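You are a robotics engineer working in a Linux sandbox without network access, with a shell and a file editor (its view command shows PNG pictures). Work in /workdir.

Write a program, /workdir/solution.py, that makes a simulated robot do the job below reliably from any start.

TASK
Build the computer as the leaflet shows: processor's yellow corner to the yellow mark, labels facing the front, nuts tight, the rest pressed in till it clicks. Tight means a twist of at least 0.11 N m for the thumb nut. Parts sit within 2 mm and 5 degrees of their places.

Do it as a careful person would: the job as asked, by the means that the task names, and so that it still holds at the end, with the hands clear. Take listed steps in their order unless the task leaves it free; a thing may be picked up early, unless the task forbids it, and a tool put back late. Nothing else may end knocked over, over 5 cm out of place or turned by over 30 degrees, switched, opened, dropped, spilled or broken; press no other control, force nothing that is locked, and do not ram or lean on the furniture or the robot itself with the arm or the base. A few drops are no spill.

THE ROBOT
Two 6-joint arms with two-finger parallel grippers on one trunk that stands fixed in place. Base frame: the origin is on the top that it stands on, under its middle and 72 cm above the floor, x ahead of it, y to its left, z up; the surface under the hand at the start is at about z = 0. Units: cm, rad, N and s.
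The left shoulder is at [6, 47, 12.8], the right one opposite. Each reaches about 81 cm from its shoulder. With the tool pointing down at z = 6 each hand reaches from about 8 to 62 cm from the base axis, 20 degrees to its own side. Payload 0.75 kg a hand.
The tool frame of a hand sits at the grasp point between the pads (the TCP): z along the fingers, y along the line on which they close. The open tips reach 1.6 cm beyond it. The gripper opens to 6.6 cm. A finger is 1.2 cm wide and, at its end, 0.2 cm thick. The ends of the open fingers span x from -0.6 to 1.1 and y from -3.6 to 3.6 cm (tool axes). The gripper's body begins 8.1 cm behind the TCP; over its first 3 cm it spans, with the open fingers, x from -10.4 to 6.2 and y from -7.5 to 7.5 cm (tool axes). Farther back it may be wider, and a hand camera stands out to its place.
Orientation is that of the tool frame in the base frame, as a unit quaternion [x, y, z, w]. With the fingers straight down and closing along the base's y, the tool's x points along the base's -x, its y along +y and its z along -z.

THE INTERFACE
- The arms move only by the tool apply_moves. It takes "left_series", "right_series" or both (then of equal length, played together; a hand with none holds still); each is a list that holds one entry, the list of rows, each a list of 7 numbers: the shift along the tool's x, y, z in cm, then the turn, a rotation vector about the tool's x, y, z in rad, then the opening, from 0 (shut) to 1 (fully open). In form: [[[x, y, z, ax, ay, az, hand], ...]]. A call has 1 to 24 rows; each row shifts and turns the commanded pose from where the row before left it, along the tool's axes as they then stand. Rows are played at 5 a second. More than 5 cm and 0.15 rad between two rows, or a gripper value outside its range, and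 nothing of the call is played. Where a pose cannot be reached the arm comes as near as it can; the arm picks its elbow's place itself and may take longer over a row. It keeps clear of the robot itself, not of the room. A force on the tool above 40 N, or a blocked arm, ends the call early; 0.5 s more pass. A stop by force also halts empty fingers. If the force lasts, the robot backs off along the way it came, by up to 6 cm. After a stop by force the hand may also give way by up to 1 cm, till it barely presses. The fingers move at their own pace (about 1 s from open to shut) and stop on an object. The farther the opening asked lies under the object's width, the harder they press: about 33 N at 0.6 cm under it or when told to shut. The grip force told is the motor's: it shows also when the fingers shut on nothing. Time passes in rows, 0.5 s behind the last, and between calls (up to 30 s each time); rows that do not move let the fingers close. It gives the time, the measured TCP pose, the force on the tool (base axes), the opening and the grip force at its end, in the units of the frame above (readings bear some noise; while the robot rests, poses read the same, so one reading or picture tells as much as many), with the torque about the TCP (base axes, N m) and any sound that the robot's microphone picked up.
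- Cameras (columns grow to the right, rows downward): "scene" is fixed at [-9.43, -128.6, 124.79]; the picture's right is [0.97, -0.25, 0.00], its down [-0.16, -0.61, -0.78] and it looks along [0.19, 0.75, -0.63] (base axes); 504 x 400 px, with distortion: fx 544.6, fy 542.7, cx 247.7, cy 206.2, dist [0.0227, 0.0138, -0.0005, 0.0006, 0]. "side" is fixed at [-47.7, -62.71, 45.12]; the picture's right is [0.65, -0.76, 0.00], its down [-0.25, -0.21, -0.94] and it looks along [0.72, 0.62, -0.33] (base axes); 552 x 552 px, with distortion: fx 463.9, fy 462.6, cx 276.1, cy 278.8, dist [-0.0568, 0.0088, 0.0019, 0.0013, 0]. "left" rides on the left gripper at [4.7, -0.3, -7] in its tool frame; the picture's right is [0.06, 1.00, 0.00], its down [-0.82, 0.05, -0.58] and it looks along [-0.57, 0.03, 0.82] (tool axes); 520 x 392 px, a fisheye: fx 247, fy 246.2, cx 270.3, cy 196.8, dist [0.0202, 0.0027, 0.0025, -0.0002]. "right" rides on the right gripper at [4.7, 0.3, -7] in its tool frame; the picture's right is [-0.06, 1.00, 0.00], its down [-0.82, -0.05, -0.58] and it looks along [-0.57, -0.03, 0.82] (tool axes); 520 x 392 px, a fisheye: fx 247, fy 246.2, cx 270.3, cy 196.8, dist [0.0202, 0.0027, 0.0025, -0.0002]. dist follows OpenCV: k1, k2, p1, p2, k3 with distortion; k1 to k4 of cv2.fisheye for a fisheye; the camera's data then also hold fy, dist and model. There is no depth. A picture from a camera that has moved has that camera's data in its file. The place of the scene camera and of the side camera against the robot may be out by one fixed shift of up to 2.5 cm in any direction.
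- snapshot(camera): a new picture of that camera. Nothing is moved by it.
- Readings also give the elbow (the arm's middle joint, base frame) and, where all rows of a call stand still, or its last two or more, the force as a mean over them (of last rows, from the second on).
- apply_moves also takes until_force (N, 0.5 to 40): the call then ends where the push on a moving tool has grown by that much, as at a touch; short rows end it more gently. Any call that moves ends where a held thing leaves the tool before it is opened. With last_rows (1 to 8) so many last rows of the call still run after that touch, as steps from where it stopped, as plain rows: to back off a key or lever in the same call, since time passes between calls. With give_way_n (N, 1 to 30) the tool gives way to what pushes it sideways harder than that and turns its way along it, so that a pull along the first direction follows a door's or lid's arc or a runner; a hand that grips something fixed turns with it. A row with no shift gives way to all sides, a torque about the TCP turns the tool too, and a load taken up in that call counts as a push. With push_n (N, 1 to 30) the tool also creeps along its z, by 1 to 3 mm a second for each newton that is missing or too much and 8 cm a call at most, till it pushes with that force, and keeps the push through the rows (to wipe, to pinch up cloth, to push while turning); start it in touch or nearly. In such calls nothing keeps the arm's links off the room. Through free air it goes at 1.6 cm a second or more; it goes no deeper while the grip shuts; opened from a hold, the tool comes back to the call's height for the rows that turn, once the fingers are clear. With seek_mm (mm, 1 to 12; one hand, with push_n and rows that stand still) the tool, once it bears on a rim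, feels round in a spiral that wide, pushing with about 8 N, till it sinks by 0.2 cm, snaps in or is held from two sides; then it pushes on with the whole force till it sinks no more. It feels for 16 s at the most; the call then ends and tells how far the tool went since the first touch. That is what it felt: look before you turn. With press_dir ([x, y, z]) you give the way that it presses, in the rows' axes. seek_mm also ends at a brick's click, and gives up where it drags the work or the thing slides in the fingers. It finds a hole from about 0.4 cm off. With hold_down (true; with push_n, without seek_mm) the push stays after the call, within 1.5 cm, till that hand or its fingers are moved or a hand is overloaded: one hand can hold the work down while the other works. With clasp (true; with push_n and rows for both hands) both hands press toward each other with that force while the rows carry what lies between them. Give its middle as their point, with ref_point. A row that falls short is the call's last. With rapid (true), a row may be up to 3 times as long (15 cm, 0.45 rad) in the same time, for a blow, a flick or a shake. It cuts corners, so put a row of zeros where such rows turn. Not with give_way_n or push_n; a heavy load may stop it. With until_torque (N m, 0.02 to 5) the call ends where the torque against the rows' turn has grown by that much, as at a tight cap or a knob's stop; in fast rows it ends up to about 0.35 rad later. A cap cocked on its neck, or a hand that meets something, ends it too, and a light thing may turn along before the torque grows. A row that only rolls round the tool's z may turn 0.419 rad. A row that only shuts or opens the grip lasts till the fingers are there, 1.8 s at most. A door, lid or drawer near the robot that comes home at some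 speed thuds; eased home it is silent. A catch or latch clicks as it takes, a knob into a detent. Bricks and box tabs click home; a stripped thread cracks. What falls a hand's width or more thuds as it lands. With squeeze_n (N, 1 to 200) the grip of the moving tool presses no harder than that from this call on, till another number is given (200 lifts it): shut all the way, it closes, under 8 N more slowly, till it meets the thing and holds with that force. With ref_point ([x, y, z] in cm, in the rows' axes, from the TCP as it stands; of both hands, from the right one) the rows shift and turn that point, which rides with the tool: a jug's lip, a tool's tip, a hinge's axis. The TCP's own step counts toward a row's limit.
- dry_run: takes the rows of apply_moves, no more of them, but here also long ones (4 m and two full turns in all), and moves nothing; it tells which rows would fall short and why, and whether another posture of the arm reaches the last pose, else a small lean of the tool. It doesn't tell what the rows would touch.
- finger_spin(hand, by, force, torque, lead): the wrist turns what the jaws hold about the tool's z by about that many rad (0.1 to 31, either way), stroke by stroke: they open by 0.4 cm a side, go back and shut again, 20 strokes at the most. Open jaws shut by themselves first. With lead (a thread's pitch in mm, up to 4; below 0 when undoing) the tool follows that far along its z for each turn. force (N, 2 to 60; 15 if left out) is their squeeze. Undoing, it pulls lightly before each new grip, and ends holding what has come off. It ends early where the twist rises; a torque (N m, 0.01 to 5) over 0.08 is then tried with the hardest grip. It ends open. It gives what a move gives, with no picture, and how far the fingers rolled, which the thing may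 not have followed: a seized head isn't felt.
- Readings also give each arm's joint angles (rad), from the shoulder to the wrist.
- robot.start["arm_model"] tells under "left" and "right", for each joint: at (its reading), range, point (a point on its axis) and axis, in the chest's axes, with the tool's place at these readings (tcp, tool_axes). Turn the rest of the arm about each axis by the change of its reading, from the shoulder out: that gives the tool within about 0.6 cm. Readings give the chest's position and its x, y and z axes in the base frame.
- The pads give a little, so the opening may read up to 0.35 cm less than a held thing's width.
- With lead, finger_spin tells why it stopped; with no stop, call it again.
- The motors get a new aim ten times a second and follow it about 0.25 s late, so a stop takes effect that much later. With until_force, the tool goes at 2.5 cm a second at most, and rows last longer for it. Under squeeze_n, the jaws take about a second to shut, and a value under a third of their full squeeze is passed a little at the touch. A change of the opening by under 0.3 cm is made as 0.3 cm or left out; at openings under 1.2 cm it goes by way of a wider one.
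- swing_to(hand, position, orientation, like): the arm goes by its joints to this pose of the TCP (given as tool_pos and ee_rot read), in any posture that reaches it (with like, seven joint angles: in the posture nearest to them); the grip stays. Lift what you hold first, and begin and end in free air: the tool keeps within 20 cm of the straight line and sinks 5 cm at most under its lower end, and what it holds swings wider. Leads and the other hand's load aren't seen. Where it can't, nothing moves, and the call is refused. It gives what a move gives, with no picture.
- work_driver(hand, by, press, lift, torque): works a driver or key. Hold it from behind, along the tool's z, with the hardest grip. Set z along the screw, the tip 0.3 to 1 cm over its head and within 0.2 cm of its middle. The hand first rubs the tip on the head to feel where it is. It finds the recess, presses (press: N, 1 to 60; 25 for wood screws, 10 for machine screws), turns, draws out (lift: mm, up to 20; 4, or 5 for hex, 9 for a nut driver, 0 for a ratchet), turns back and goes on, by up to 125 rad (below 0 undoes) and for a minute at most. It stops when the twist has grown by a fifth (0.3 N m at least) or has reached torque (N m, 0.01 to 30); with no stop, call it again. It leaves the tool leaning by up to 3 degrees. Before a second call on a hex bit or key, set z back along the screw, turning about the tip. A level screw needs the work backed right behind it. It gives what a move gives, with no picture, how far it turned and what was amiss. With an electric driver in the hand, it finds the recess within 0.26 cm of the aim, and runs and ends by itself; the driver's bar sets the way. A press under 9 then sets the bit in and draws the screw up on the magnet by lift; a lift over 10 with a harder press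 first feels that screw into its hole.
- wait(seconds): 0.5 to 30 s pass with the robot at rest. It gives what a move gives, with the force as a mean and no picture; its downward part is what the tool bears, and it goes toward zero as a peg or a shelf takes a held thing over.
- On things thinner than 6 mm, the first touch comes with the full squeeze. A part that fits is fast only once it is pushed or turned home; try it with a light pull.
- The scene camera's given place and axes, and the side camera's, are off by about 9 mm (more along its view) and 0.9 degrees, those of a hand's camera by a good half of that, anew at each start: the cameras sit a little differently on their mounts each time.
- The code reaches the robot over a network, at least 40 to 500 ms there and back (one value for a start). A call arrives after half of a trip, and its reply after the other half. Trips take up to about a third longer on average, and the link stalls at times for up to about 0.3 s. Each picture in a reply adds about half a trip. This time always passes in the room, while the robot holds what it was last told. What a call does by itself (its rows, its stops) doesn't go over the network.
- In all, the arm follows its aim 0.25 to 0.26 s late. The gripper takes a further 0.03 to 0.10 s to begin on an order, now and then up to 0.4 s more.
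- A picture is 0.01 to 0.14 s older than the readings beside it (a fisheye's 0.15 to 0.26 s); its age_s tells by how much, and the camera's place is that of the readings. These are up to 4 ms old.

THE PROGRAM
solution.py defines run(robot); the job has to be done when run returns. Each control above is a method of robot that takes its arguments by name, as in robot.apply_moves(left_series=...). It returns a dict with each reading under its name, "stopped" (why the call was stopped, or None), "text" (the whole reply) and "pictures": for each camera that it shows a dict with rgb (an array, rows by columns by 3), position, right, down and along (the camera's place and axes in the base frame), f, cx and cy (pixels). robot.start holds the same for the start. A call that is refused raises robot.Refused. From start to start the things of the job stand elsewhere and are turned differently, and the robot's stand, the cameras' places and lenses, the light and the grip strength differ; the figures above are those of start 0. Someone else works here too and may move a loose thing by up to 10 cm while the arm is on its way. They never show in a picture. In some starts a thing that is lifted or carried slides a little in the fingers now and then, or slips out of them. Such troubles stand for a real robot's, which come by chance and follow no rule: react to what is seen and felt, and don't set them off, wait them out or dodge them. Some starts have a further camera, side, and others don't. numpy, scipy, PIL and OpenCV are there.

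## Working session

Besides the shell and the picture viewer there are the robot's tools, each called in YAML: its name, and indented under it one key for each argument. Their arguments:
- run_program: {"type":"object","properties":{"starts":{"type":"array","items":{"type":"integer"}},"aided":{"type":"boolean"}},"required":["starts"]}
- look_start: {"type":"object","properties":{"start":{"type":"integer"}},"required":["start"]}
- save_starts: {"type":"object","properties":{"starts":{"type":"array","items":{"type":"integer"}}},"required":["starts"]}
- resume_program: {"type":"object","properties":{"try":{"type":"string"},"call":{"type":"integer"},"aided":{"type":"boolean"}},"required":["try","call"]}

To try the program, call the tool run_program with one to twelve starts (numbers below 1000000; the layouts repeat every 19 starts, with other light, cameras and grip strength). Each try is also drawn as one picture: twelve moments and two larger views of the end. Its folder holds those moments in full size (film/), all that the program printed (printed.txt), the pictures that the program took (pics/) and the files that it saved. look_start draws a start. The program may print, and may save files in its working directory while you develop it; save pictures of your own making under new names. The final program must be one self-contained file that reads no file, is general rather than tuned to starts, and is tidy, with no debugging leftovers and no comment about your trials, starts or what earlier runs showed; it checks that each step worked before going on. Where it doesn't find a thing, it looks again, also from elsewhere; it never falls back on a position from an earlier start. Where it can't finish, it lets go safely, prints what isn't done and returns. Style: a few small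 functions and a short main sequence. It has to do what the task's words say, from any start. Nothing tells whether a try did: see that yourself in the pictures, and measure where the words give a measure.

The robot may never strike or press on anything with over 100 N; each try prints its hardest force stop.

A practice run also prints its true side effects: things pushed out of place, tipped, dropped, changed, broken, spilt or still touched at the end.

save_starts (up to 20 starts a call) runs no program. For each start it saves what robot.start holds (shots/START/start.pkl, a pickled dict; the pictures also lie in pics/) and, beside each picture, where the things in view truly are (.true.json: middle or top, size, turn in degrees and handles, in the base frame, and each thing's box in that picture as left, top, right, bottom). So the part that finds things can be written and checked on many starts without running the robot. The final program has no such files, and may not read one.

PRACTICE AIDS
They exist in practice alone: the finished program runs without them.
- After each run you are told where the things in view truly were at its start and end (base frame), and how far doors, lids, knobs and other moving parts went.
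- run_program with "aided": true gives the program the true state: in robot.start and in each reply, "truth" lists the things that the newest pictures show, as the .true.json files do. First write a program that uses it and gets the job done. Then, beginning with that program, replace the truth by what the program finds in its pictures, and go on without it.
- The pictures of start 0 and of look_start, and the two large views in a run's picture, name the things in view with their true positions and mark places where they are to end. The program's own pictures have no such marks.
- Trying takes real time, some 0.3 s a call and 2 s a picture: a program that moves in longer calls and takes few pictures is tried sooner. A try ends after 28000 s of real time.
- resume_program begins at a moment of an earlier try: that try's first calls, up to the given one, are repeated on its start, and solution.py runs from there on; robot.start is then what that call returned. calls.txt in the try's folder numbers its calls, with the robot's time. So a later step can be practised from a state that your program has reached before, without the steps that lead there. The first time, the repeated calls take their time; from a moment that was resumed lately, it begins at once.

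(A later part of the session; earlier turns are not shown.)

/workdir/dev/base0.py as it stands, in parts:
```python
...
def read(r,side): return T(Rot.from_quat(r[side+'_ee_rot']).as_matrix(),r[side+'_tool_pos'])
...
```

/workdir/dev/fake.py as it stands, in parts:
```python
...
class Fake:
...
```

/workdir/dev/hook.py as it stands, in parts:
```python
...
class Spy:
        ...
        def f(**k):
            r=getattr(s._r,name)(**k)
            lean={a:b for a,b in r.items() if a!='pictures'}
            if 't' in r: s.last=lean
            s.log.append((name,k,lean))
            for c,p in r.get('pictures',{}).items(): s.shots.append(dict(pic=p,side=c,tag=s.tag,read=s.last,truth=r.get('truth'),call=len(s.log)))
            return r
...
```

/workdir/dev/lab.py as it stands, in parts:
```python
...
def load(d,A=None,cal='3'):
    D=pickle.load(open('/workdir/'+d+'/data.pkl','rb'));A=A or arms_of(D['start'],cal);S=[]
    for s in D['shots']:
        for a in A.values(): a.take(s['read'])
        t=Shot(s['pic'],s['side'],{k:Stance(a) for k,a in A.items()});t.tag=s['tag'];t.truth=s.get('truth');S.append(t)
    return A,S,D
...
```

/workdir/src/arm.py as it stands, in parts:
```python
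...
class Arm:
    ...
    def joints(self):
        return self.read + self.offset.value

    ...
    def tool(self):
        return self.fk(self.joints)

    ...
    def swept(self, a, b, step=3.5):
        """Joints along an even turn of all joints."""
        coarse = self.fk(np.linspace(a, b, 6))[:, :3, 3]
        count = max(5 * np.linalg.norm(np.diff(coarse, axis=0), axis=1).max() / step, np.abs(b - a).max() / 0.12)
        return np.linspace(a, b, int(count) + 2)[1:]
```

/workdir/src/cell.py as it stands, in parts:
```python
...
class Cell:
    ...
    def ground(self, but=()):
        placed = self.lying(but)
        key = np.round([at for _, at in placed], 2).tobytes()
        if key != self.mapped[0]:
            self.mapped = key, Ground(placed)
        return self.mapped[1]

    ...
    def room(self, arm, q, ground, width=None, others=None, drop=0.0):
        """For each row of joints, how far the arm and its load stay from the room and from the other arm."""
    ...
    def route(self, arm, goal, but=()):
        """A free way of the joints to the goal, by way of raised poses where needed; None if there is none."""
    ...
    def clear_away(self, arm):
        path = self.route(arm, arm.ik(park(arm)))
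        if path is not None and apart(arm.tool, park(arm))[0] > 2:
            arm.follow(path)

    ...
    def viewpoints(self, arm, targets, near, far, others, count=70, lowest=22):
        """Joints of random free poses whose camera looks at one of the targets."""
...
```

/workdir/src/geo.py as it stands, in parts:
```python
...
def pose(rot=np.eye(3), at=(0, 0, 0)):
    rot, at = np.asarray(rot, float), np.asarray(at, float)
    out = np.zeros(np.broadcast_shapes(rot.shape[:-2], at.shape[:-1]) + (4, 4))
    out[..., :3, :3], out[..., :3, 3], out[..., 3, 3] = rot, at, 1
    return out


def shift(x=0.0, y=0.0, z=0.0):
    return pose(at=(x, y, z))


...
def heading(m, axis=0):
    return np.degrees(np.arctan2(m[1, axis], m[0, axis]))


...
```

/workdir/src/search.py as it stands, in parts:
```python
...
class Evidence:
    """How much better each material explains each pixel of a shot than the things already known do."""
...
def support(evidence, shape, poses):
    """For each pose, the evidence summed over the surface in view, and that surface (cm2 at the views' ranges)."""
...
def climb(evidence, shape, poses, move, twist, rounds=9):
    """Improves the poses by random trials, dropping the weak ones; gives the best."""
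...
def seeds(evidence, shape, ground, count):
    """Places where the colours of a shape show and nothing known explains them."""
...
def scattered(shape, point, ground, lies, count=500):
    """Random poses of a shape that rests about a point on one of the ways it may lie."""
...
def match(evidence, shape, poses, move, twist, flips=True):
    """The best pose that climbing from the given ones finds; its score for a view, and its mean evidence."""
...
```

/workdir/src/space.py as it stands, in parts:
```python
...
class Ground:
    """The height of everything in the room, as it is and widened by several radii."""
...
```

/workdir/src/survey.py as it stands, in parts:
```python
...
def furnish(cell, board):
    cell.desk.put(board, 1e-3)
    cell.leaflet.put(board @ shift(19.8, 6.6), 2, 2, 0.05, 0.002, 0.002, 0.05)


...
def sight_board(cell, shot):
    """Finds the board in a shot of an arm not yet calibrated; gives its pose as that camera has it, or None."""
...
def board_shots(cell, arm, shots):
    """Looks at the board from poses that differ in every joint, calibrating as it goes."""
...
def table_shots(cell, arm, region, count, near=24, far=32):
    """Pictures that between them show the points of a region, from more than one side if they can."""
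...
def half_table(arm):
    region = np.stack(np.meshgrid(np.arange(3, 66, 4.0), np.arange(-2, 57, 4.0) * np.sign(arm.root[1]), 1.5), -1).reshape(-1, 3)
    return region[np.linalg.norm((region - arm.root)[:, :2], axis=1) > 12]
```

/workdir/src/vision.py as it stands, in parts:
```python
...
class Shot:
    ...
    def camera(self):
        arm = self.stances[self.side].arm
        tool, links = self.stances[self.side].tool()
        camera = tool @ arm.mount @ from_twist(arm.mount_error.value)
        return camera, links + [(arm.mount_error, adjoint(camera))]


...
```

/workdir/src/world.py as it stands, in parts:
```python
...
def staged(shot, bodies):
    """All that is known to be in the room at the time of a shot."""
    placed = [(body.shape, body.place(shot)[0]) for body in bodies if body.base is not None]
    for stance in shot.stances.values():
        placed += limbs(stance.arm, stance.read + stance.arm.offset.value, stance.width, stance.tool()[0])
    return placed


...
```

```bash
cd /workdir && cat src/search.py src/space.py src/cell.py src/survey.py
```

```text
from world import *


# ---------------------------------------------------------------- finding a shape by its colours

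CUBE = pose(Rotation.create_group("O").as_matrix())
RANDOM = np.random.default_rng(1)


class Evidence:
    """How much better each material explains each pixel of a shot than the things already known do."""

    def __init__(self, shot, placed):
        self.shot, self.camera = shot, shot.camera()[0]
        tones = tone(cv2.resize(shot.rgb, None, fx=0.5, fy=0.5, interpolation=cv2.INTER_AREA))
        pixels = np.stack(np.mgrid[:tones.shape[0], :tones.shape[1]][::-1], -1) * 2 + 0.5
        self.rays = shot.lens.rays(pixels).reshape(-1, 3) @ self.camera[:3, :3].T
        self.misfits = np.stack([misfit(tones, m) for m in INDEX.values()])
        self.misfits[:, shot.glare[::2, ::2]] = 0
        self.distance, self.material = np.where(shot.lens.inside(pixels), np.inf, -1), np.zeros(pixels.shape[:2], int)
        self.add(placed)

    def add(self, placed):
        distance, material = (a.reshape(self.distance.shape) for a in trace(placed, self.camera[:3, 3], self.rays))
        self.material = np.where(distance < self.distance, material, self.material)
        self.distance = np.minimum(distance, self.distance)
        known = np.concatenate([self.misfits.min(0, keepdims=True), self.misfits[1:]])
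        around = [np.roll(self.material, step, (0, 1)) for step in ((0, 0), (1, 1), (-1, 1), (1, -1), (-1, -1))]
        self.gains = np.clip(np.take_along_axis(known, np.array(around), 0).min(0) - self.misfits, -3, 3)

    def at(self, points):
        """Row and column of points (camera frame), and whether nothing known hides them."""
        column, row = np.moveaxis(self.shot.lens.project(points) / 2 + 0.25, -1, 0).astype(int)
        row, column = row.clip(0, self.distance.shape[0] - 1), column.clip(0, self.distance.shape[1] - 1)
        return row, column, np.sqrt(np.einsum("...i,...i", points, points)) < self.distance[row, column] + 0.4


def support(evidence, shape, poses):
    """For each pose, the evidence summed over the surface in view, and that surface (cm2 at the views' ranges)."""
    points, normals, materials = shape.skin
    total = area = np.zeros(len(poses))
    for view, far in evidence:
        m = inv(view.camera) @ poses
        there = carry(m, points).astype(np.float32)
        row, column, seen = view.at(there)
        facing = (inv(m)[:, :3, 3] @ normals.T - (points * normals).sum(1)).clip(0) * seen * far ** 2 * np.einsum("...i,...i", there, there) ** -1.5
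        total, area = total + (facing * view.gains[materials, row, column]).sum(1), area + facing.sum(1)
    return total, area


def jiggled(shape, poses, move, twist):
    """Random poses near the given ones: mostly shifted sideways and turned about the upright."""
    size = np.exp(RANDOM.uniform(-1.5, 0.5, (2, len(poses), 1)))
    turns = Rotation.from_rotvec(RANDOM.normal(size=(len(poses), 3)) * (0.5, 0.5, 1) * twist * size[0]).as_matrix()
    middles = carry(poses, shape.middle[None])[:, 0] + RANDOM.normal(size=(len(poses), 3)) * (1, 1, 0.5) * move * size[1]
    return pose(turns @ poses[:, :3, :3], middles) @ shift(*-shape.middle)


def climb(evidence, shape, poses, move, twist, rounds=9):
    """Improves the poses by random trials, dropping the weak ones; gives the best."""
    scores = support(evidence, shape, poses)[0]
    for done in np.linspace(0, 1, rounds):
        keep = np.argsort(-scores)[:int(20 - 17 * done)]
        trials = jiggled(shape, np.repeat(poses[keep], 120 // len(keep), 0), move * 0.25 ** done, twist * 0.25 ** done)
        trials = np.concatenate([poses[keep, None], trials.reshape(len(keep), -1, 4, 4)], 1)
        scores = support(evidence, shape, trials.reshape(-1, 4, 4))[0].reshape(len(keep), -1)
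        poses, scores = trials[np.arange(len(keep)), scores.argmax(1)], scores.max(1)
    return poses[scores.argmax()]


def seeing(evidence, point, count=4):
    """The nearest views in which a point is in sight, with their ranges."""
    found = []
    for view in evidence:
        there = carry(inv(view.camera), point + np.r_[np.eye(3), -np.eye(3)[:2]])
        found.append((view, np.linalg.norm(there.mean(0)), view.at(there)[2].mean()))
    return [(view, far) for view, far, share in sorted(found, key=lambda f: f[1] / (f[2] + 1e-6))[:count] if share]


def seeds(evidence, shape, ground, count):
    """Places where the colours of a shape show and nothing known explains them."""
    step = float(np.clip(np.median(shape.high - shape.low) / 5, 0.3, 1.5))
    grid = np.stack(np.meshgrid(np.arange(-3, 70, step), np.arange(-58, 62, step), 0, indexing="ij"), -1)[:, :, 0]
    grid[..., 2] = ground.height(grid) + np.clip((shape.high - shape.low).min() / 2, 0.2, 1.5)
    materials, total, views = np.unique(shape.skin[2]), 0, 0.7
    share = np.bincount(shape.skin[2], np.linalg.norm(shape.skin[1], axis=1))[materials]
    for view in evidence:
        there = carry(inv(view.camera), grid.reshape(-1, 3)).reshape(grid.shape)
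        row, column, seen = view.at(there)
        seen = seen * (np.linalg.norm(there, axis=-1) < 60) * (grid[..., 2] < 8)
        gains = view.gains[materials[share > 0.15 * share.sum()]].max(0)
        total, views = total + seen * gains[row, column].clip(-1), views + seen
    heat, found = cv2.GaussianBlur(total / views, (0, 0), np.median(shape.high - shape.low) / step / 3.5), []
    while len(found) < count and heat.max() > 0.1:
        found.append(grid[np.unravel_index(heat.argmax(), heat.shape)])
        heat[np.linalg.norm((grid - found[-1])[..., :2], axis=-1) < np.linalg.norm(shape.high - shape.low) * 0.5] = 0
    return found


def scattered(shape, point, ground, lies, count=500):
    """Random poses of a shape that rests about a point on one of the ways it may lie."""
    poses = pose(rot(2, RANDOM.uniform(0, 2 * np.pi, count))) @ lies[RANDOM.integers(len(lies), size=count)] @ shift(*-shape.middle)
    poses[:, :3, 3] += point + RANDOM.normal(size=(count, 3)) * np.linalg.norm(shape.high - shape.low) / 8
    floor = np.where(RANDOM.random(count) < 0.7, np.median(ground.height(poses[:, :3, 3])), RANDOM.uniform(0, 3, count))
    poses[:, 2, 3] += floor - carry(poses, shape.frame_points(9))[..., 2].min(1)
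    return poses


def match(evidence, shape, poses, move, twist, flips=True):
    """The best pose that climbing from the given ones finds; its score for a view, and its mean evidence."""
    evidence = seeing(evidence, np.median(carry(poses, shape.middle[None])[:, 0], 0))
    best = climb(evidence, shape, poses, move, twist)
    if flips:
        size = shape.high - shape.low
        alike = CUBE[np.abs(np.abs(CUBE[:, :3, :3]) @ size - size).max(1) < 0.35 * size.max()]
        best = climb(evidence, shape, best @ shift(*shape.middle) @ alike @ shift(*-shape.middle), move, twist / 2)
    total, area = (a[0] for a in support(evidence, shape, best[None]))
    return best, total / (len(evidence) + 0.7), total / (area + 1e-6)
from search import *


# ---------------------------------------------------------------- free space

class Ground:
    """The height of everything in the room, as it is and widened by several radii."""
    CELL, CORNER, SIZE, RADII = 0.15, np.array([-16.0, -76.0]), (660, 1010), (0, 0.15, 0.3, 0.6, 1.05, 1.8, 3.0)

    def __init__(self, placed):
        self.maps = [np.zeros(self.SIZE, np.float32)]
        for shape, at in placed:
            for solid in shape.solids:
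                self.paint(carry(at, solid.points), solid.planes @ inv(at))
        for grow in np.round(np.diff(self.RADII) / self.CELL).astype(int):
            self.maps.append(cv2.dilate(self.maps[-1], cv2.getStructuringElement(cv2.MORPH_ELLIPSE, (2 * grow + 1,) * 2)))
        self.maps = np.stack(self.maps, -1)

    def paint(self, points, planes):
        cells = np.round((points[:, :2] - self.CORNER) / self.CELL).astype(np.int32)
        low, high = cells.min(0).clip(0), np.minimum(cells.max(0) + 1, self.SIZE)
        if np.all(high > low) and points[:, 2].max() > 0:
            mask = cv2.fillConvexPoly(np.zeros(high - low, np.uint8), cv2.convexHull((cells - low)[:, ::-1].astype(np.int32)), 1)
            x, y = np.ogrid[low[0]:high[0], low[1]:high[1]]
            top = np.full(mask.shape, points[:, 2].max())
            for a, b, c, d in planes[planes[:, 2] > 0.4]:
                top = np.minimum(top, -(a * (x * self.CELL + self.CORNER[0]) + b * (y * self.CELL + self.CORNER[1]) + d) / c)
            self.maps[0][x, y] = np.maximum(self.maps[0][x, y], top * mask)

    def heights(self, points):
        cells = np.round((points[..., :2] - self.CORNER) / self.CELL).astype(int).clip(0, np.array(self.SIZE) - 1)
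        return self.maps[cells[..., 0], cells[..., 1]]

    def height(self, points):
        return self.heights(points)[..., 0]

    def room(self, points):
        """About how far points are from things, with height counting threefold; below 0 inside."""
        above = (points[..., 2:].astype(np.float32) - self.heights(points)) * 3
        side = np.hypot(np.float32((0,) + self.RADII[:-1]), above.clip(0)).min(-1).clip(None, self.RADII[-1])
        return np.where(above[..., 0] < 0, above[..., 0] / 3, side)


FINGER_POINTS = np.r_[Shape(FINGERS[1].solids[0]).frame_points(0.6), Shape(*FINGERS[1].solids[1:]).frame_points(2.4)]
HAND_POINTS = np.r_[FINGER_POINTS, FINGER_POINTS * (1, -1, 1), HAND.frame_points(3.2)]
HAND_SIDES = np.outer(np.r_[np.repeat((0.5, -0.5), len(FINGER_POINTS)), np.zeros(len(HAND_POINTS) - 2 * len(FINGER_POINTS))], Y)
HAND_PADS = np.clip(0.13 * (0.6 - HAND_POINTS[:, 2]), 0, 1.3)
TIP = np.array([0.34, 0, 1.6])


def hand_points(tools, width):
    return (HAND_POINTS + np.multiply.outer(width, HAND_SIDES)) @ np.swapaxes(tools[..., :3, :3], -1, -2) + tools[..., None, :3, 3]


def outside(placed, points):
    """How far points are outside all of some (shape, pose) pairs, at least."""
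    return np.min([shape.depth(carry(inv(at), points).astype(np.float32)).min(-1) for shape, at in placed], 0)
from space import *


# ---------------------------------------------------------------- the work cell: what is known, and moving and looking in it

class Trouble(Exception):
    """A step did not work out."""


class Cell:
    def __init__(self, robot):
        self.robot, self.arms = robot, [Arm(robot, side) for side in ("left", "right")]
        self.fingers = {arm: [Finger(arm.side, sign) for sign in (1, -1)] for arm in self.arms}
        self.stand, self.desk, self.leaflet, self.board, self.tray, self.rack, self.haze = self.bodies = [
            Body(name, shape) for name, shape in dict(stand=STAND, desk=DESK, leaflet=LEAFLET, board=BOARD, tray=TRAY, rack=RACK, haze=HAZE).items()]
        self.stand.put(np.eye(4), 1)
        self.mapped = None, None

    def other(self, arm):
        return self.arms[arm is self.arms[0]]

    def lying(self, but=()):
        return [(body.shape, body.at) for body in self.bodies if body.base is not None and not body.holder and body not in but]

    def ground(self, but=()):
        placed = self.lying(but)
        key = np.round([at for _, at in placed], 2).tobytes()
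        if key != self.mapped[0]:
            self.mapped = key, Ground(placed)
        return self.mapped[1]

    def figure(self, arm, q=None):
        """An arm and its load as (shape, pose) pairs."""
        q = arm.joints if q is None else q
        tool = arm.fk(q)
        return limbs(arm, q, arm.width, tool) + ([(arm.load.shape, tool @ arm.load.at)] if arm.load else [])

    def room(self, arm, q, ground, width=None, others=None, drop=0.0):
        """For each row of joints, how far the arm and its load stay from the room and from the other arm."""
        tools, joints, _ = arm.frames(q)
        forearm = joints[:, 2:3] + np.linspace(0, 1, 9)[:, None] * (joints[:, 3:4] - joints[:, 2:3])
        points, pads = [hand_points(tools, arm.width if width is None else width), forearm], [HAND_PADS, np.full(9, 2.0)]
        if arm.load:
            points.append(carry(tools @ arm.load.at, arm.load.shape.hull_points))
            pads.append(np.zeros(points[-1].shape[1]))
        points, pads = np.concatenate(points, 1), np.concatenate(pads)
        out = (ground.room(points - np.reshape(drop, (-1, 1, 1)) * Z) - pads).min(1)
        around = forearm[:, None] + 2.5 * np.r_[np.eye(3), -Z[None]][:, None]
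        out = np.minimum(out, ground.room(around).min((1, 2)) - 1.5)
        others = self.figure(self.other(arm)) if others is None else others
        if others:
            out = np.minimum(out, np.minimum((outside(others, points) - pads).min(1), outside(others, forearm).min(1) - 5))
        return out

    def route(self, arm, goal, but=()):
        """A free way of the joints to the goal, by way of raised poses where needed; None if there is none."""
        ground, ends = self.ground(but), np.array([arm.joints, goal])
        tools, tight = arm.fk(ends), self.room(arm, ends, ground)
        stops = [[q] for q in ends]
        for tool, vias in zip(tools, stops):
            back = unit((arm.shoulder - tool[:3, 3]) * (1, 1, 0))
            tries = arm.ik(np.array([shift(*(up * Z + inward * back - out * tool[:3, 2])) @ tool for up, inward, out in (
                (5, 0, 0), (0, 0, 5), (10, 0, 0), (8, 4, 0), (16, 0, 0), (14, 8, 0), (5, 0, 10), (22, 10, 0), (10, 18, 0))]))
            vias += list(tries[arm.reaches(tries)])

        @functools.cache
        def free(a, b):
            path = arm.swept(np.array(a), np.array(b), 1.5)
            spots = arm.fk(path)[:, :3, 3]
            gone = np.linalg.norm(spots[:, None] - tools[:, :3, 3], axis=-1) + 6 * np.abs(path[:, None] - ends).max(-1)
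            return np.all(self.room(arm, path, ground, drop=np.minimum(0.25 * gone.min(1), 2.5)) > np.minimum((tight + 0.05 * gone).min(1) - 0.2, 1.0))

        ways = [[ends[0], a, b, goal] for a in stops[0] for b in stops[1]] + [[ends[0], a, arm.ik(park(arm)), b, goal] for a in stops[0] for b in stops[1]]
        for way in sorted(ways, key=lambda way: np.abs(np.diff(way, axis=0) * (3, 3, 3, 1, 1, 1)).max(1).sum()):
            legs = [(a, b) for a, b in itertools.pairwise(way) if np.any(a != b)]
            if all(free(tuple(a), tuple(b)) for a, b in legs):
                return np.concatenate([part for a, b in legs for part in (arm.swept(a, b), [b])] or [[goal]])
        return None

    def go(self, arm, goal, but=()):
        path = self.route(arm, goal, but)
        if path is None:
            self.clear_away(self.other(arm))
            path = self.route(arm, goal, but)
        if path is None:
            raise Trouble(f"no free way for the {arm.side} arm")
        if arm.follow(path)["stopped"]:
            raise Trouble(f"the {arm.side} arm was stopped: {arm.reply['stopped']}")

    def clear_away(self, arm):
        path = self.route(arm, arm.ik(park(arm)))
        if path is not None and apart(arm.tool, park(arm))[0] > 2:
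            arm.follow(path)

    def shoot(self, *arms):
        reply = self.robot.wait(seconds=0.5)
        for arm in self.arms:
            arm.take(reply)
        stances = {arm.side: Stance(arm) for arm in self.arms}
        return [Shot(self.robot.snapshot(camera=arm.side)["pictures"][arm.side], arm.side, stances) for arm in arms]

    def viewpoints(self, arm, targets, near, far, others, count=70, lowest=22):
        """Joints of random free poses whose camera looks at one of the targets."""
        n = 2500
        look = np.einsum("nij,njk->nik", rot(1, RANDOM.uniform(-0.75, -0.1, n)), rot(0, RANDOM.uniform(-0.2, 0.2, n)))[..., 2]
        turned = rot(2, RANDOM.uniform(-np.pi, np.pi, n)) @ rot(1, RANDOM.uniform(-1.1, 0.9, n)) @ rot(0, RANDOM.normal(0, 0.3, n)) @ DOWN[:3, :3]
        reach = (turned @ (arm.mount[:3, 3] + look * RANDOM.uniform(near, far, (n, 1)))[..., None])[..., 0]
        q = arm.ik(pose(turned, targets[RANDOM.integers(len(targets), size=n)] - reach))
        q = q[arm.reaches(q) & (np.abs(q[:, 3]) < 1.9) & ((turned @ look[..., None])[:, 2, 0] < -np.sin(np.radians(lowest)))][:4 * count]
        return q[self.room(arm, q, self.ground(), others=others, drop=1.5) > 1.0][:count] if len(q) else q

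    def in_sight(self, arm, q, points, placed):
        """Which of the points the camera would see with the arm at q."""
        camera = arm.fk(q) @ arm.mount
        sight = points - camera[:3, 3]
        far = np.linalg.norm(sight, axis=1)
        free = trace(placed + self.figure(arm, q)[:3], camera[:3, 3], sight / far[:, None])[0] > far - 0.3
        return free & arm.lens.inside(arm.lens.project(sight @ camera[:3, :3]), 15), sight

    def visit(self, arm, choices, merits):
        """Goes to the best of the poses that has a free way, and takes a picture there."""
        for q in choices[np.argsort(merits)[::-1][:6]]:
            if self.route(arm, q) is not None:
                self.go(arm, q)
                return self.shoot(arm)[0]
        raise Trouble(f"no place for the {arm.side} camera to look from")


def park(arm):
    side = np.sign(arm.root[1])
    return shift(27, 40 * side, 24) @ turn(2, -50 * side) @ DOWN


HAZE = Shape(box("unknown", -5, 75, -60, 60, 0, 13))
from cell import *


# ---------------------------------------------------------------- calibrating on the board and surveying the table

def furnish(cell, board):
    cell.desk.put(board, 1e-3)
    cell.leaflet.put(board @ shift(19.8, 6.6), 2, 2, 0.05, 0.002, 0.002, 0.05)


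def known(cell, but=()):
    return [body for body in cell.bodies if body.base is not None and body is not cell.haze and body not in but]


def agreement(outlines):
    """The share of the expected edge points that were found in their places."""
    return np.mean(np.concatenate([np.abs(outline.found) < 1.2 for outline in outlines] + [[False]]))


def sight_board(cell, shot):
    """Finds the board in a shot of an arm not yet calibrated; gives its pose as that camera has it, or None."""
    floor = [(DESK, shift(34, 0, -5))]
    evidence, ground = [Evidence(shot, floor + staged(shot, []))], Ground([])
    starts = [scattered(BOARD, point, ground, np.eye(4)[None]) for point in seeds(evidence, BOARD, ground, 2)]
    found = [match(evidence, BOARD, poses, 2.5, 0.12) for poses in starts]
    at, _, quality = max(found, key=lambda f: f[1], default=(None, 0, 0))
    return at if quality > 1.2 else None


def align(cell, shot, at):
    """Corrects a shot's stance by the board, which it seems to see at the given pose."""
    stance = shot.stances[shot.side]
    tool, spread = stance.tool()[0], stance.error.spread
    stance.error.value, stance.error.spread = to_twist(inv(tool) @ cell.board.at @ inv(at) @ tool), Guess(5, 0.2).spread
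    outlines = fit([shot], known(cell), [cell.board], [], (16, 11, 7, 4, 3), lambda body: 5)[0]
    stance.error.spread = spread
    return agreement(outlines) > 0.55 and sum(len(outline.marks) for outline in outlines) > 150


def calibrate(cell, shots, marks, reaches=(4, 3)):
    """Fits both arms' offsets and the marks' poses to the shots."""
    guesses = [guess for arm in cell.arms for guess in (arm.offset, arm.footing, arm.mount_error)]
    measured = marks + [finger for arm in cell.arms for finger in cell.fingers[arm]]
    return fit(shots, known(cell), measured, guesses + [body.error for body in marks], reaches, lambda body: 6)[0]


def board_shots(cell, arm, shots):
    """Looks at the board from poses that differ in every joint, calibrating as it goes."""
    cell.clear_away(cell.other(arm))
    used = []
    for attempt in range(14):
        centre = cell.board.at if used or cell.board.base is not None else shift(31, 2) @ shift(*RANDOM.normal(size=2) * 2 * attempt)
        choices = cell.viewpoints(arm, carry(centre, [(0, 3, 2)]), *((17, 28) if used else (30, 34)), None, lowest=35 if used else 55)
        points = carry(centre, BOARD.skin[0][BOARD.skin[1][:, 2] > 0])
        share = np.array([cell.in_sight(arm, q, points, [])[0].mean() for q in choices])
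        fresh = np.abs((choices[:, None] - (used or [arm.joints])) * (3, 2, 2, 1.5, 1.5, 0.8)).sum(-1).min(1)
        shot = cell.visit(arm, choices, np.minimum(share, 0.7) * 12 + (fresh if used else -0.2 * fresh))
        at = cell.board.at if len(used) > 1 else sight_board(cell, shot)
        if at is not None and cell.board.base is None:
            cell.board.put(shift(*at[:2, 3]) @ turn(2, heading(at)), 5, 5, 0.03, 0.001, 0.001, 0.2)
            furnish(cell, cell.board.at)
        if at is not None and align(cell, shot, at):
            used.append(arm.joints)
            shots.append(shot)
            calibrate(cell, shots, [cell.board], (4,))
            furnish(cell, cell.board.at)
        elif not shots:
            cell.board.base = None
        if len(used) == 5:
            return
    raise Trouble("the board was not found")


def table_shots(cell, arm, region, count, near=24, far=32):
    """Pictures that between them show the points of a region, from more than one side if they can."""
    placed = cell.lying([cell.haze]) + cell.figure(cell.other(arm))
    choices = cell.viewpoints(arm, region, near, far, None, 110, 50)
    worth = []
    for q in choices:
        seen, sight = cell.in_sight(arm, q, region, placed)
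        worth.append(seen * np.clip((50 - np.linalg.norm(sight, axis=1)) / 15, 0, 1) * (unit(sight)[:, 2] < -0.5))
    worth, have, shots = np.array(worth), np.zeros(len(region)), []
    for _ in range(count):
        merits = (0.4 ** have - 0.4 ** (have + worth)).sum(1)
        shots.append(cell.visit(arm, choices, merits * (1 - 0.04 * np.abs(choices - arm.joints).max(1))))
        have += worth[np.abs(choices - arm.joints).sum(1).argmin()]
    return shots


def half_table(arm):
    region = np.stack(np.meshgrid(np.arange(3, 66, 4.0), np.arange(-2, 57, 4.0) * np.sign(arm.root[1]), 1.5), -1).reshape(-1, 3)
    return region[np.linalg.norm((region - arm.root)[:, :2], axis=1) > 12]
```

```bash
cd /workdir && cat solution.py dev/hook.py dev/lab.py dev/fake.py dev/t1.py
```

```text
import sys; sys.path.insert(0,'/workdir/dev')
from hook import *
from survey import *
def run(robot):
    r=Spy(robot);cell=Cell(r);t=time.time()
    try:
        cell.haze.put(np.eye(4),1);furnish(cell,shift(29,1));shots=[]
        for arm in cell.arms[::-1]:
            r.tag='board';board_shots(cell,arm,shots);print(arm.side,len(r.shots),round(time.time()-t),round(time.process_time()))
            r.tag='table';table_shots(cell,arm,half_table(arm),6)
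        print(cell.board.at[:3,3].round(2),round(time.time()-t),arm.reply['t'])
        for a in cell.arms: print(np.degrees(a.offset.value).round(1),a.footing.value[:3].round(2),a.mount_error.value[:3].round(2))
    finally: r.save()
import pickle, sys, time, os
sys.path.insert(0,'/workdir/src'); sys.path.insert(0,'/workdir/dev')
class Spy:
    """robot wrapper that logs all calls (development only)"""
    def __init__(s,robot): s._r=robot; s.start=robot.start; s.Refused=robot.Refused; s.log=[]; s.last=robot.start; s.shots=[]; s.tag=''
    def __getattr__(s,name):
        def f(**k):
            r=getattr(s._r,name)(**k)
            lean={a:b for a,b in r.items() if a!='pictures'}
            if 't' in r: s.last=lean
            s.log.append((name,k,lean))
            for c,p in r.get('pictures',{}).items(): s.shots.append(dict(pic=p,side=c,tag=s.tag,read=s.last,truth=r.get('truth'),call=len(s.log)))
            return r
        return f
    def save(s): pickle.dump(dict(log=s.log,shots=s.shots,start=s.start),open('data.pkl','wb'))
"""offline tools: load logged shots as Shot objects, overlays, geometry refinement"""
import sys;sys.path.insert(0,'/workdir/dev')
from hook import *
from space import *
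import os
CAL3=dict(left=([-0.82,-0.05,-0.13,2.7,0.42,0.],[0.24,-0.07,0.28,*np.radians([0.24,0.34,-0.16])]),right=([-1.17,0.14,-0.39,1.08,2.39,-0.71],[0.2,-0.07,-0.18,*np.radians([-0.28,0.94,-1.14])]))
def arms_of(start,cal=None):
    class F: pass
    F.start=start;A={s:Arm(F,s) for s in('left','right')}
    if cal=='3':
        if os.path.exists('/workdir/dev/cal3.pkl'):
            c=pickle.load(open('/workdir/dev/cal3.pkl','rb'))
            for s,a in A.items(): a.offset.value,a.mount,a.mount_error.value,a.footing.value=(list(c[s])+[np.zeros(6)])[:4]
        else:
            for s,a in A.items(): a.offset.value=np.radians(CAL3[s][0])*a.signs;a.mount_error.value=np.array(CAL3[s][1])
    return A
def load(d,A=None,cal='3'):
    D=pickle.load(open('/workdir/'+d+'/data.pkl','rb'));A=A or arms_of(D['start'],cal);S=[]
    for s in D['shots']:
        for a in A.values(): a.take(s['read'])
        t=Shot(s['pic'],s['side'],{k:Stance(a) for k,a in A.items()});t.tag=s['tag'];t.truth=s.get('truth');S.append(t)
    return A,S,D
def tile(ims,cols,f='/workdir/tmp/m.png'):
    h=max(i.shape[0] for i in ims);w=max(i.shape[1] for i in ims);m=np.zeros((h*-(-len(ims)//cols),w*cols,3),np.uint8)
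    for k,i in enumerate(ims): m[k//cols*h:k//cols*h+i.shape[0],k%cols*w:k%cols*w+i.shape[1]]=i
    cv2.imwrite(f,m[...,::-1])
def view(shot,target,half,bodies=(),n=380,gamma=.6,wire=True,outlines=(),others=()):
    """upright pinhole close-up with the model's visible edges"""
    C=shot.camera()[0];target=np.array(target,float);d=target-C[:3,3];r=np.linalg.norm(d);d/=r;u=unit(np.cross(d,Z+[1e-3,0,0]));v=np.cross(d,u)
    i,j=np.meshgrid(*[np.linspace(-half,half,n)]*2);P=target+i[...,None]*u+j[...,None]*v
    im=cv2.remap(shot.rgb,shot.lens.project(carry(inv(C),P)),None,cv2.INTER_CUBIC);im=np.ascontiguousarray((255*(np.clip(im,0,255)/255.)**gamma).astype(np.uint8))
    def dots(W,col,rad=0):
        q=W-C[:3,3];ok=q@d>.1;q=q[ok];xy=(np.c_[q@u,q@v]*r/(q@d)[:,None]+half)/(2*half)*(n-1)
        for x,y in np.round(xy).astype(int):
            if 0<=x<n and 0<=y<n: cv2.circle(im,(int(x),int(y)),rad,col,-1)
    if wire:
        placed=[(b.shape,b.place(shot)[0]) for b in [*bodies,*others] if getattr(b,'base',0) is not None]
        for b in bodies:
            if getattr(b,'base',0) is None: continue
            W=[]
            for s in b.shape.solids:
                for (p,q),nn in s.edges:
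                    if nn[0]@nn[1]<.9: W.append(np.linspace(p,q,int(np.linalg.norm(p-q)/(half*2/n*5))+2))
            W=carry(b.place(shot)[0],np.concatenate(W));q=W-C[:3,3];far=np.linalg.norm(q,axis=1)
            dots(W[trace(placed,C[:3,3],q/far[:,None])[0]>far-.03],(255,0,255))
    for o in outlines:
        if o.shot is shot:
            f=o.measure(3)[0];p,a=o.in_camera();ok=np.isfinite(f)
            dots(carry(C,p[~ok]),(255,0,0),1);dots(carry(C,(p+a*f[:,None]*np.linalg.norm(p,axis=1)[:,None]/shot.lens.focus)[ok]),(0,255,255),1)
    cv2.putText(im,f"az{np.degrees(np.arctan2(-d[1],-d[0])):.0f} el{np.degrees(np.arcsin(-d[2])):.0f} r{r:.0f}",(2,12),0,.45,(255,255,0),1);return im
def best(S,target,n,elmax=90,dmax=30,bodies=()):
    c=[]
    for s in S:
        C=s.camera()[0];d=np.array(target)-C[:3,3];r=np.linalg.norm(d)
        if r<dmax and s.lens.inside(s.lens.project(carry(inv(C),target)),35) and np.degrees(np.arcsin(-d[2]/r))<elmax and trace(staged(s,bodies),C[:3,3],d[None]/r)[0][0]>r-1: c.append((s,d/r,r))
    V=np.array([x[1] for x in c]);w=1/np.array([x[2] for x in c])**2;sel=[int(np.argmax(w))]
    while len(sel)<min(n,len(c)): sel.append(int(np.argmax(np.min(np.linalg.norm(V[:,None]-V[sel],axis=-1),1)*w)))
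    return [c[i][0] for i in sel]
def refine(body,outlines,reach,sig=.15):
    """one step on the bounding boxes of the body's solids; returns (lo,hi,sd) per solid"""
    sol=body.shape.solids;n=len(sol);H=np.tile(np.eye(6)/sig**2,(n,1,1));B=np.zeros((n,6));cnt=np.zeros(n)
    lo=np.array([s.points.min(0) for s in sol]);hi=np.array([s.points.max(0) for s in sol])
    for o in outlines:
        if o.body is not body: continue
        f,sl=o.measure(reach);ok=np.isfinite(f);k=o.marks[ok,12].astype(int);g=sl[ok,:3]@body.place(o.shot)[0][:3,:3];f=f[ok]
        t=(o.marks[ok,:3]-lo[k])/(hi-lo)[k];J=np.c_[g*(1-t),g*t];w=1/(1+(f/(.4*reach))**2)**2*.3
        np.add.at(H,k,w[:,None,None]*J[:,:,None]*J[:,None]);np.add.at(B,k,(w*f)[:,None]*J);np.add.at(cnt,k,1)
    d=np.linalg.solve(H,B[...,None])[...,0];sd=np.sqrt(np.diagonal(np.linalg.inv(H),axis1=1,axis2=2))
    l2,h2=lo+d[:,:3],hi+d[:,3:];thin=h2-l2<.01;m=(l2+h2)/2;l2=np.where(thin,m-.005,l2);h2=np.where(thin,m+.005,h2)
    body.shape=Shape(*[Solid(s.material,l2[i]+(s.points-lo[i])/(hi-lo)[i]*(h2-l2)[i]) for i,s in enumerate(sol)])
    return l2,h2,sd,cnt
def report(body,res):
    l,h,sd,cnt=res
    for i,s in enumerate(body.shape.solids):
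        q=lambda v,e:f"{v:.2f}"+('?' if e>.06 else '')
        if cnt[i]>10: print(i,s.material,' '.join(f"{'xyz'[a]} {q(l[i,a],sd[i,a])}..{q(h[i,a],sd[i,a+3])}" for a in range(3)),f"c {(l+h)[i,0]/2:.2f},{(l+h)[i,1]/2:.2f} n{cnt[i]:.0f}")
def rms(outlines):
    f=np.concatenate([o.measure(3)[0] for o in outlines]);return f"n {len(f)} found {np.isfinite(f).mean():.2f} mad {np.nanmedian(np.abs(f)):.2f}"
def savecal(A): pickle.dump({s:(a.offset.value,a.mount,a.mount_error.value,a.footing.value) for s,a in A.items()},open('/workdir/dev/cal3.pkl','wb'))
def showcal(A):
    for a in A.values(): print(np.degrees(a.offset.value).round(2),a.footing.value[:3].round(2),a.mount_error.value[:3].round(3),np.degrees(a.mount_error.value[3:]).round(2))
"""offline stand-in for the robot: kinematics with offsets, own renderer, kinematic grasps (development only)"""
import sys;sys.path.insert(0,'/workdir/dev')
from hook import *
from cell import *
import copy
class Fake:
    class Refused(Exception): pass
    def __init__(s,n,things=None,seed=0):
        s.start=pickle.load(open(f'/workdir/shots/{n}/start.pkl','rb'));s.rng=np.random.default_rng(seed);s.t=0;s.calls=0;s.pics=0
        s.arms={k:Arm(s,k) for k in('left','right')};s.nom={k:Arm(s,k) for k in s.arms};s.cmd={}
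        for k,a in s.arms.items():
            a.offset.value=s.rng.normal(size=6)*.025;a.footing.value[:3]=s.rng.normal(size=3)*(.4,.4,.1);a.mount_error.value=s.rng.normal(size=6)*a.mount_error.spread*.7
            s.cmd[k]=a.read+a.sag(a.read)
        s.bodies=[];s.sound=''
        for name,shape,at in things or [('board',BOARD,shift(33.8,4)),('desk',DESK,shift(33.8,4)),('leaflet',LEAFLET,shift(53.6,10.6)),('stand',STAND,np.eye(4))]:
            b=Body(name,shape);b.put(at,1);s.bodies.append(b)
    def reply(s,stopped=None):
        r=dict(t=s.t,stopped=stopped,text=s.sound);s.sound='';s.calls+=1
        for k,a in s.arms.items():
            T=s.nom[k].fk(a.read);r[k+'_tool_pos']=T[:3,3].tolist();r[k+'_ee_rot']=Rotation.from_matrix(T[:3,:3]).as_quat().tolist();r[k+'_grip_width']=a.width;r[k+'_grip_force']=30*(a.load is not None)
            r[k+'_contact_force']=[0,0,0];r[k+'_wrist_torque']=[0,0,0]
        return r
    def wait(s,seconds): s.t+=seconds;return s.reply()
    def grip(s,a,opening): a.width=opening*6.6
    def step(s,a,q,opt): a.read=q
    def apply_moves(s,**opt):
        for k,a in s.arms.items():
            rows=opt.get(k+'_series',[[]])[0];assert len(rows)<=24
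            for row in rows:
                assert np.all(np.isfinite(row)) and np.linalg.norm(row[:3])<=5 and np.linalg.norm(row[3:6])<=.15 and 0<=row[6]<=1,row
                q=s.nom[k].ik(s.nom[k].fk(s.cmd[k])@from_twist(np.array(row[:6])));s.t+=.2
                if not np.all((q>JOINT_LOW-.2)&(q<JOINT_HIGH+.1)): print('FAKE: row falls short',q);return s.reply('fell short')
                s.cmd[k]=q;e=q-a.sag(q)-a.read;s.step(a,a.read+np.sign(e)*np.clip(np.abs(e)-FRICTION*.9,0,None)+s.rng.normal(size=6)*4e-4*(np.abs(e)>FRICTION),opt);s.grip(a,row[6])
        s.t+=.5;return s.reply()
    def snapshot(s,camera):
        s.pics+=1;a=s.arms[camera];C=a.tool@a.mount@from_twist(a.mount_error.value);px=np.stack(np.mgrid[:392,:520][::-1],-1);rays=a.lens.rays(px).reshape(-1,3)@C[:3,:3].T
        placed=[(b.shape,(b.holder.tool if b.holder else np.eye(4))@b.at) for b in s.bodies]+[p for x in s.arms.values() for p in limbs(x,x.joints,x.width,x.tool)]
        d,m=trace(placed,C[:3,3],rays);col=np.array([v[0] for v in MATERIALS.values()],float);col[0]=(60,58,55);im=col[m];im[np.isinf(d)]=(200,198,190)
        im=cv2.GaussianBlur(im.reshape(392,520,3),(0,0),.7)+s.rng.normal(size=(392,520,3))*3
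        return dict(pictures={camera:dict(s.start['pictures'][camera],rgb=im.clip(0,255).astype(np.uint8))})
from fake import *
from survey import *
r=Fake(11);cell=Cell(r);cell.haze.put(np.eye(4),1);furnish(cell,shift(29,1))
for arm in cell.arms:
    print(arm.tool[:3,3],arm.joints.round(2),arm.reaches(arm.joints),cell.room(arm,arm.joints[None],cell.ground()),arm.ik(park(arm)).round(2),cell.room(arm,arm.ik(park(arm))[None],cell.ground()),cell.route(arm,arm.ik(park(arm))) is not None)
    print(len(cell.viewpoints(arm,np.array([[31,5,2]]),30,34,None,lowest=55)))
```

View /workdir/start0/pics/000_side.png

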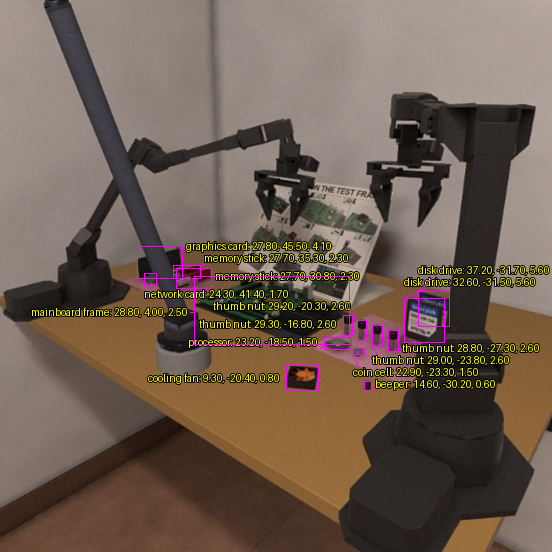

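```bash
cd /workdir && python - <<'E'
import re
s=open('src/cell.py').read()
s=s.replace("np.full(9, 2.0)]","np.full(9, 1.5)]").replace("ground.room(around).min((1, 2)) - 1.5)","ground.room(around).min((1, 2)) - 1.3)")
open('src/cell.py','w').write(s)
E
cd dev && python t1.py; cat > t2.py <<'E'
from fake import *
from survey import *
r=Fake(11,seed=int(sys.argv[1]));cell=Cell(r);t=time.time()
cell.haze.put(np.eye(4),1);furnish(cell,shift(29,1));shots=[]
for arm in cell.arms[::-1]:
    board_shots(cell,arm,shots);print(arm.side,r.pics,r.calls,round(time.time()-t),round(r.t))
    table_shots(cell,arm,half_table(arm),6);print(arm.side,r.pics,r.calls,round(time.time()-t),round(r.t))
print(cell.board.at[:3,3].round(2))
for a in cell.arms:
    b=r.arms[a.side];print(np.degrees(a.offset.value-b.offset.value).round(2),(a.footing.value-b.footing.value)[:3].round(2),(a.mount_error.value-b.mount_error.value)[:3].round(2))
E
python t2.py 0
```

```text
[33.36 11.32 24.17] [-0.92  0.34  1.06 -0.    1.76 -0.91] True [1.5] [-0.32 -0.45  1.97 -0.    1.62  0.55] [1.5] True
70
[ 36.93 -19.28  21.72] [0.73 0.2  1.35 0.   1.61 0.72] True [1.5] [ 0.32 -0.45  1.97  0.    1.62 -0.55] [1.5] True
70Traceback (most recent call last):
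  File "/workdir/dev/t2.py", line 6, in <module>
    board_shots(cell,arm,shots);print(arm.side,r.pics,r.calls,round(time.time()-t),round(r.t))
    ~~~~~~~~~~~^^^^^^^^^^^^^^^^
  File "/workdir/src/survey.py", line 57, in board_shots
    shot = cell.visit(arm, choices, np.minimum(share, 0.7) * 12 + (fresh if used else -0.2 * fresh))
  File "/workdir/src/cell.py", line 126, in visit
    raise Trouble(f"no place for the {arm.side} camera to look from")
cell.Trouble: no place for the right camera to look from
```

```bash
cd /workdir/dev && cat > t1.py <<'E'
from fake import *
from survey import *
r=Fake(11);cell=Cell(r);cell.haze.put(np.eye(4),1);furnish(cell,shift(29,1))
arm=cell.arms[1];cell.clear_away(cell.arms[0]);print(cell.arms[0].tool[:3,3])
ch=cell.viewpoints(arm,np.array([[31,5,2]]),30,34,None,lowest=55)
for q in ch[:8]:
    p=arm.swept(arm.joints,q,1.5);print(arm.fk(q)[:3,3].round(),q.round(1),cell.room(arm,p,cell.ground(),drop=2.5).min().round(2),cell.room(arm,p,cell.ground(),drop=0).min().round(2),cell.route(arm,q) is not None)
E
python t1.py; python - <<'E'
import sys;sys.path.insert(0,'/workdir/dev')
src=open('/workdir/dev/t2.py').read().replace("int(sys.argv[1])","0")
try: exec(src)
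except Exception as e: print(e,r.pics,r.calls,[a.tool[:3,3].round() for a in cell.arms],cell.board.base is not None and cell.board.at[:3,3], np.degrees(cell.arms[1].offset.value).round(1), [cell.room(a,a.joints[None],cell.ground()) for a in cell.arms])
E
```

```text
[26.98831079 39.99149151 24.00520451]
[43. -7. 22.] [0.6 0.5 1.  0.7 1.5 2. ] 1.5 1.5 True
[28. -7. 24.] [ 1.   0.6  0.7  0.2  2.1 -0.4] 1.5 1.5 True
[32. -4. 22.] [ 1.2  0.1  1.6 -0.4  0.9 -1.9] 1.5 1.5 True
[28.  4. 25.] [ 1.3  0.7  0.6 -0.5  1.7 -1.8] 1.5 1.5 True
[38. -7. 21.] [0.7 0.4 1.2 0.4 1.4 2.6] 1.5 1.5 True
[29. -2. 25.] [ 1.1  0.3  1.1 -0.1  1.4 -0.4] 1.5 1.5 True
[30.  1. 23.] [ 1.2  0.3  1.3 -0.2  1.1 -2.6] 1.5 1.5 True
[25.  6. 25.] [ 1.3  0.7  0.5 -0.2  1.7 -2.7] 1.5 1.5 True
no place for the right camera to look from 12 25 [array([27., 40., 24.]), array([ 47., -11.,  27.])] False [0. 0. 0. 0. 0. 0.] [array([-51.22393036]), array([-54.77455902])]
```

```bash
cd /workdir/dev && cat > t1.py <<'E'
from fake import *
from lab import *
from survey import *
A,S,D=load('runs/004_start3',cal=None)
class C: pass
for s in S[:40:3]:
    t=time.time()
    floor=[(DESK,shift(34,0,-5))];ev=[Evidence(s,floor+staged(s,[]))];g=Ground([]);t1=time.time()
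    sd=seeds(ev,BOARD,g,2);found=[match(ev,BOARD,scattered(BOARD,p,g,np.eye(4)[None]),2.5,.12) for p in sd]
    print(s.side,s.camera()[0][:3,3].round(),np.round(sd).tolist(),[(f[0][:3,3].round(1).tolist(),round(heading(f[0])),round(f[1]),round(float(f[2]),2)) for f in found],round(t1-t,1),round(time.time()-t1,1))
E
python t1.py
```

```text
left [30. 12. 17.] [[36.0, 11.0, 2.0], [39.0, 36.0, 2.0]] [([39.5, 7.6, 8.3], 101, 406, 2.4), ([33.8, 15.0, 4.7], 13, 1051, 1.37)] 0.2 0.2
left [36. 12. 23.] [[34.0, 0.0, 2.0], [60.0, 17.0, 2.0]] [([36.1, 3.0, 2.9], 2, 907, 2.6), ([32.4, 3.5, 1.7], -67, 1274, 2.6)] 0.2 0.2
left [29. 10. 27.] [[34.0, 10.0, 2.0], [33.0, -20.0, 2.0]] [([35.0, 4.5, 5.4], -176, 685, 2.65), ([32.7, 2.3, 5.9], 165, 1346, 1.92)] 0.3 0.2
left [23.  1. 21.] [[36.0, -2.0, 2.0], [30.0, 16.0, 2.0]] [([34.9, 5.8, 2.2], 164, 761, 2.62), ([34.7, 2.1, 6.3], 180, 830, 2.51)] 0.2 0.2
left [31.  6. 23.] [[36.0, -1.0, 2.0], [58.0, -6.0, 2.0]] [([34.4, 3.1, 2.6], 2, 688, 2.74), ([43.7, 4.2, 13.1], 83, 1957, 1.88)] 0.3 0.2
left [29. 17. 20.] [[32.0, 6.0, 2.0], [58.0, 22.0, 2.0]] [([33.8, 4.0, 0.5], -4, 554, 2.92), ([60.8, 12.7, 1.9], -22, 185, 2.27)] 0.1 0.2
left [31.  6. 18.] [[36.0, 6.0, 2.0], [57.0, 6.0, 2.0]] [([34.0, 3.7, 1.2], -5, 582, 2.9), ([42.9, 1.1, 14.7], -123, 4093, 2.23)] 0.2 0.2
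left [32.  7. 22.] [[34.0, 10.0, 2.0], [33.0, -10.0, 2.0]] [([36.8, 1.6, 7.2], 180, 644, 2.28), ([34.4, 3.8, 0.8], -6, 1087, 2.7)] 0.2 0.2
left [31. 14. 21.] [[34.0, 11.0, 2.0], [44.0, -6.0, 2.0]] [([34.7, 3.9, 0.3], 2, 530, 2.88), ([34.3, 4.0, 1.5], 0, 1330, 2.81)] 0.2 0.2
left [22. -2. 20.] [[33.0, -2.0, 2.0], [42.0, 14.0, 2.0]] [([33.9, 0.4, 5.8], 179, 662, 2.51), ([35.3, -0.7, 11.8], 130, 1939, 2.18)] 0.2 0.2
left [33. 12. 23.] [[33.0, 2.0, 2.0], [34.0, -24.0, 2.0]] [([34.4, 2.7, 1.2], -5, 787, 2.73), ([34.1, 1.8, -0.6], -4, 2321, 2.87)] 0.2 0.2
left [29. 25. 20.] [[33.0, -1.0, 2.0], [33.0, -20.0, 2.0]] [([33.7, 4.6, 1.0], -1, 1054, 2.84), ([33.5, 3.9, -0.1], -4, 2423, 2.91)] 0.2 0.3
left [24.  8. 24.] [[34.0, 8.0, 2.0], [39.0, 42.0, 2.0]] [([34.5, 3.7, 0.2], -3, 586, 2.96), ([24.0, 41.6, 3.8], -114, 271, 1.81)] 0.3 0.3
left [30. 20. 20.] [[33.0, -20.0, 2.0], [32.0, -1.0, 2.0]] [([35.1, 5.9, 9.2], 172, 2744, 1.96), ([33.3, 4.4, 0.4], -4, 1098, 2.92)] 0.2 0.2
```

```bash
cd /workdir && python - <<'E'
s=open('src/survey.py').read()
a=s.index("    floor = [(DESK");b=s.index("def align")
s=s[:a]+'''    evidence = [(Evidence(shot, [(DESK, shift(34, 0, -5))] + staged(shot, [])), 30)]
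    x, y, yaw = np.mgrid[20:46:1.5, -16:21:1.5, -0.3:0.31:0.1].reshape(3, -1)
    at = climb(evidence, BOARD, pose(rot(2, yaw), np.c_[x, y, 0 * x]), 1.0, 0.05)
    total, area = support(evidence, BOARD, at[None])
    return at if total > 2 * area > 300 else None


'''+s[b:]
open('src/survey.py','w').write(s)
E
cd dev; cat > t1.py <<'E'
from fake import *
from lab import *
from survey import *
A,S,D=load('runs/004_start3',cal=None)
for s in S[:60:4]:
    t=time.time();at=sight_board(None,s)
    print(s.side,s.camera()[0][:3,3].round(),at is not None and (at[:3,3].round(1),round(heading(at))),round(time.time()-t,1))
E
python t1.py; python t2.py 0
```

```text
left [30. 12. 17.] (array([33.3,  3.6,  0.8]), 1) 0.3
left [30. 10. 18.] (array([33.4,  4. ,  0.5]), -4) 0.2
left [27. -1. 18.] (array([34.4,  3.5,  1.1]), -4) 0.3
left [31.  6. 23.] (array([34.1,  2.4,  2. ]), 7) 0.3
left [29.  7. 18.] (array([33.4,  3. ,  1.4]), 3) 0.3
left [22. 22. 17.] (array([32.5,  3.7,  0.7]), -8) 0.3
left [31. 14. 21.] (array([34.2,  4. ,  0.6]), -1) 0.2
left [26.  9. 22.] (array([34.3,  3.6,  0.5]), -2) 0.2
left [28. 11. 19.] (array([33.9,  1.4,  1.3]), -3) 0.2
left [24.  8. 24.] (array([34.9,  3.7,  0.2]), -2) 0.3
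left [42. 17. 24.] (array([33.5,  4.2,  0.2]), -5) 0.3
left [27.  3. 19.] (array([34.4,  1.7,  1.8]), 9) 0.3
right [ 27. -11.  18.] (array([34.8, -2.5,  1.7]), 7) 0.2
right [ 40. -14.  24.] (array([35. ,  1.6,  1.3]), -11) 0.3
right [ 37. -19.  21.] False 0.2
right 5 16 10 46
right 11 30 15 76
left 16 46 25 120
left 22 59 29 145
[33.3   3.97  0.  ]
[ 0.09  0.02  0.01 -0.01  0.    0.02] [-0.56 -0.06  0.02] [-0.  0.  0.]
[ 0.01  0.   -0.02 -0.02 -0.01 -0.02] [-0.51 -0.04 -0.02] [-0.  0. -0.]
```

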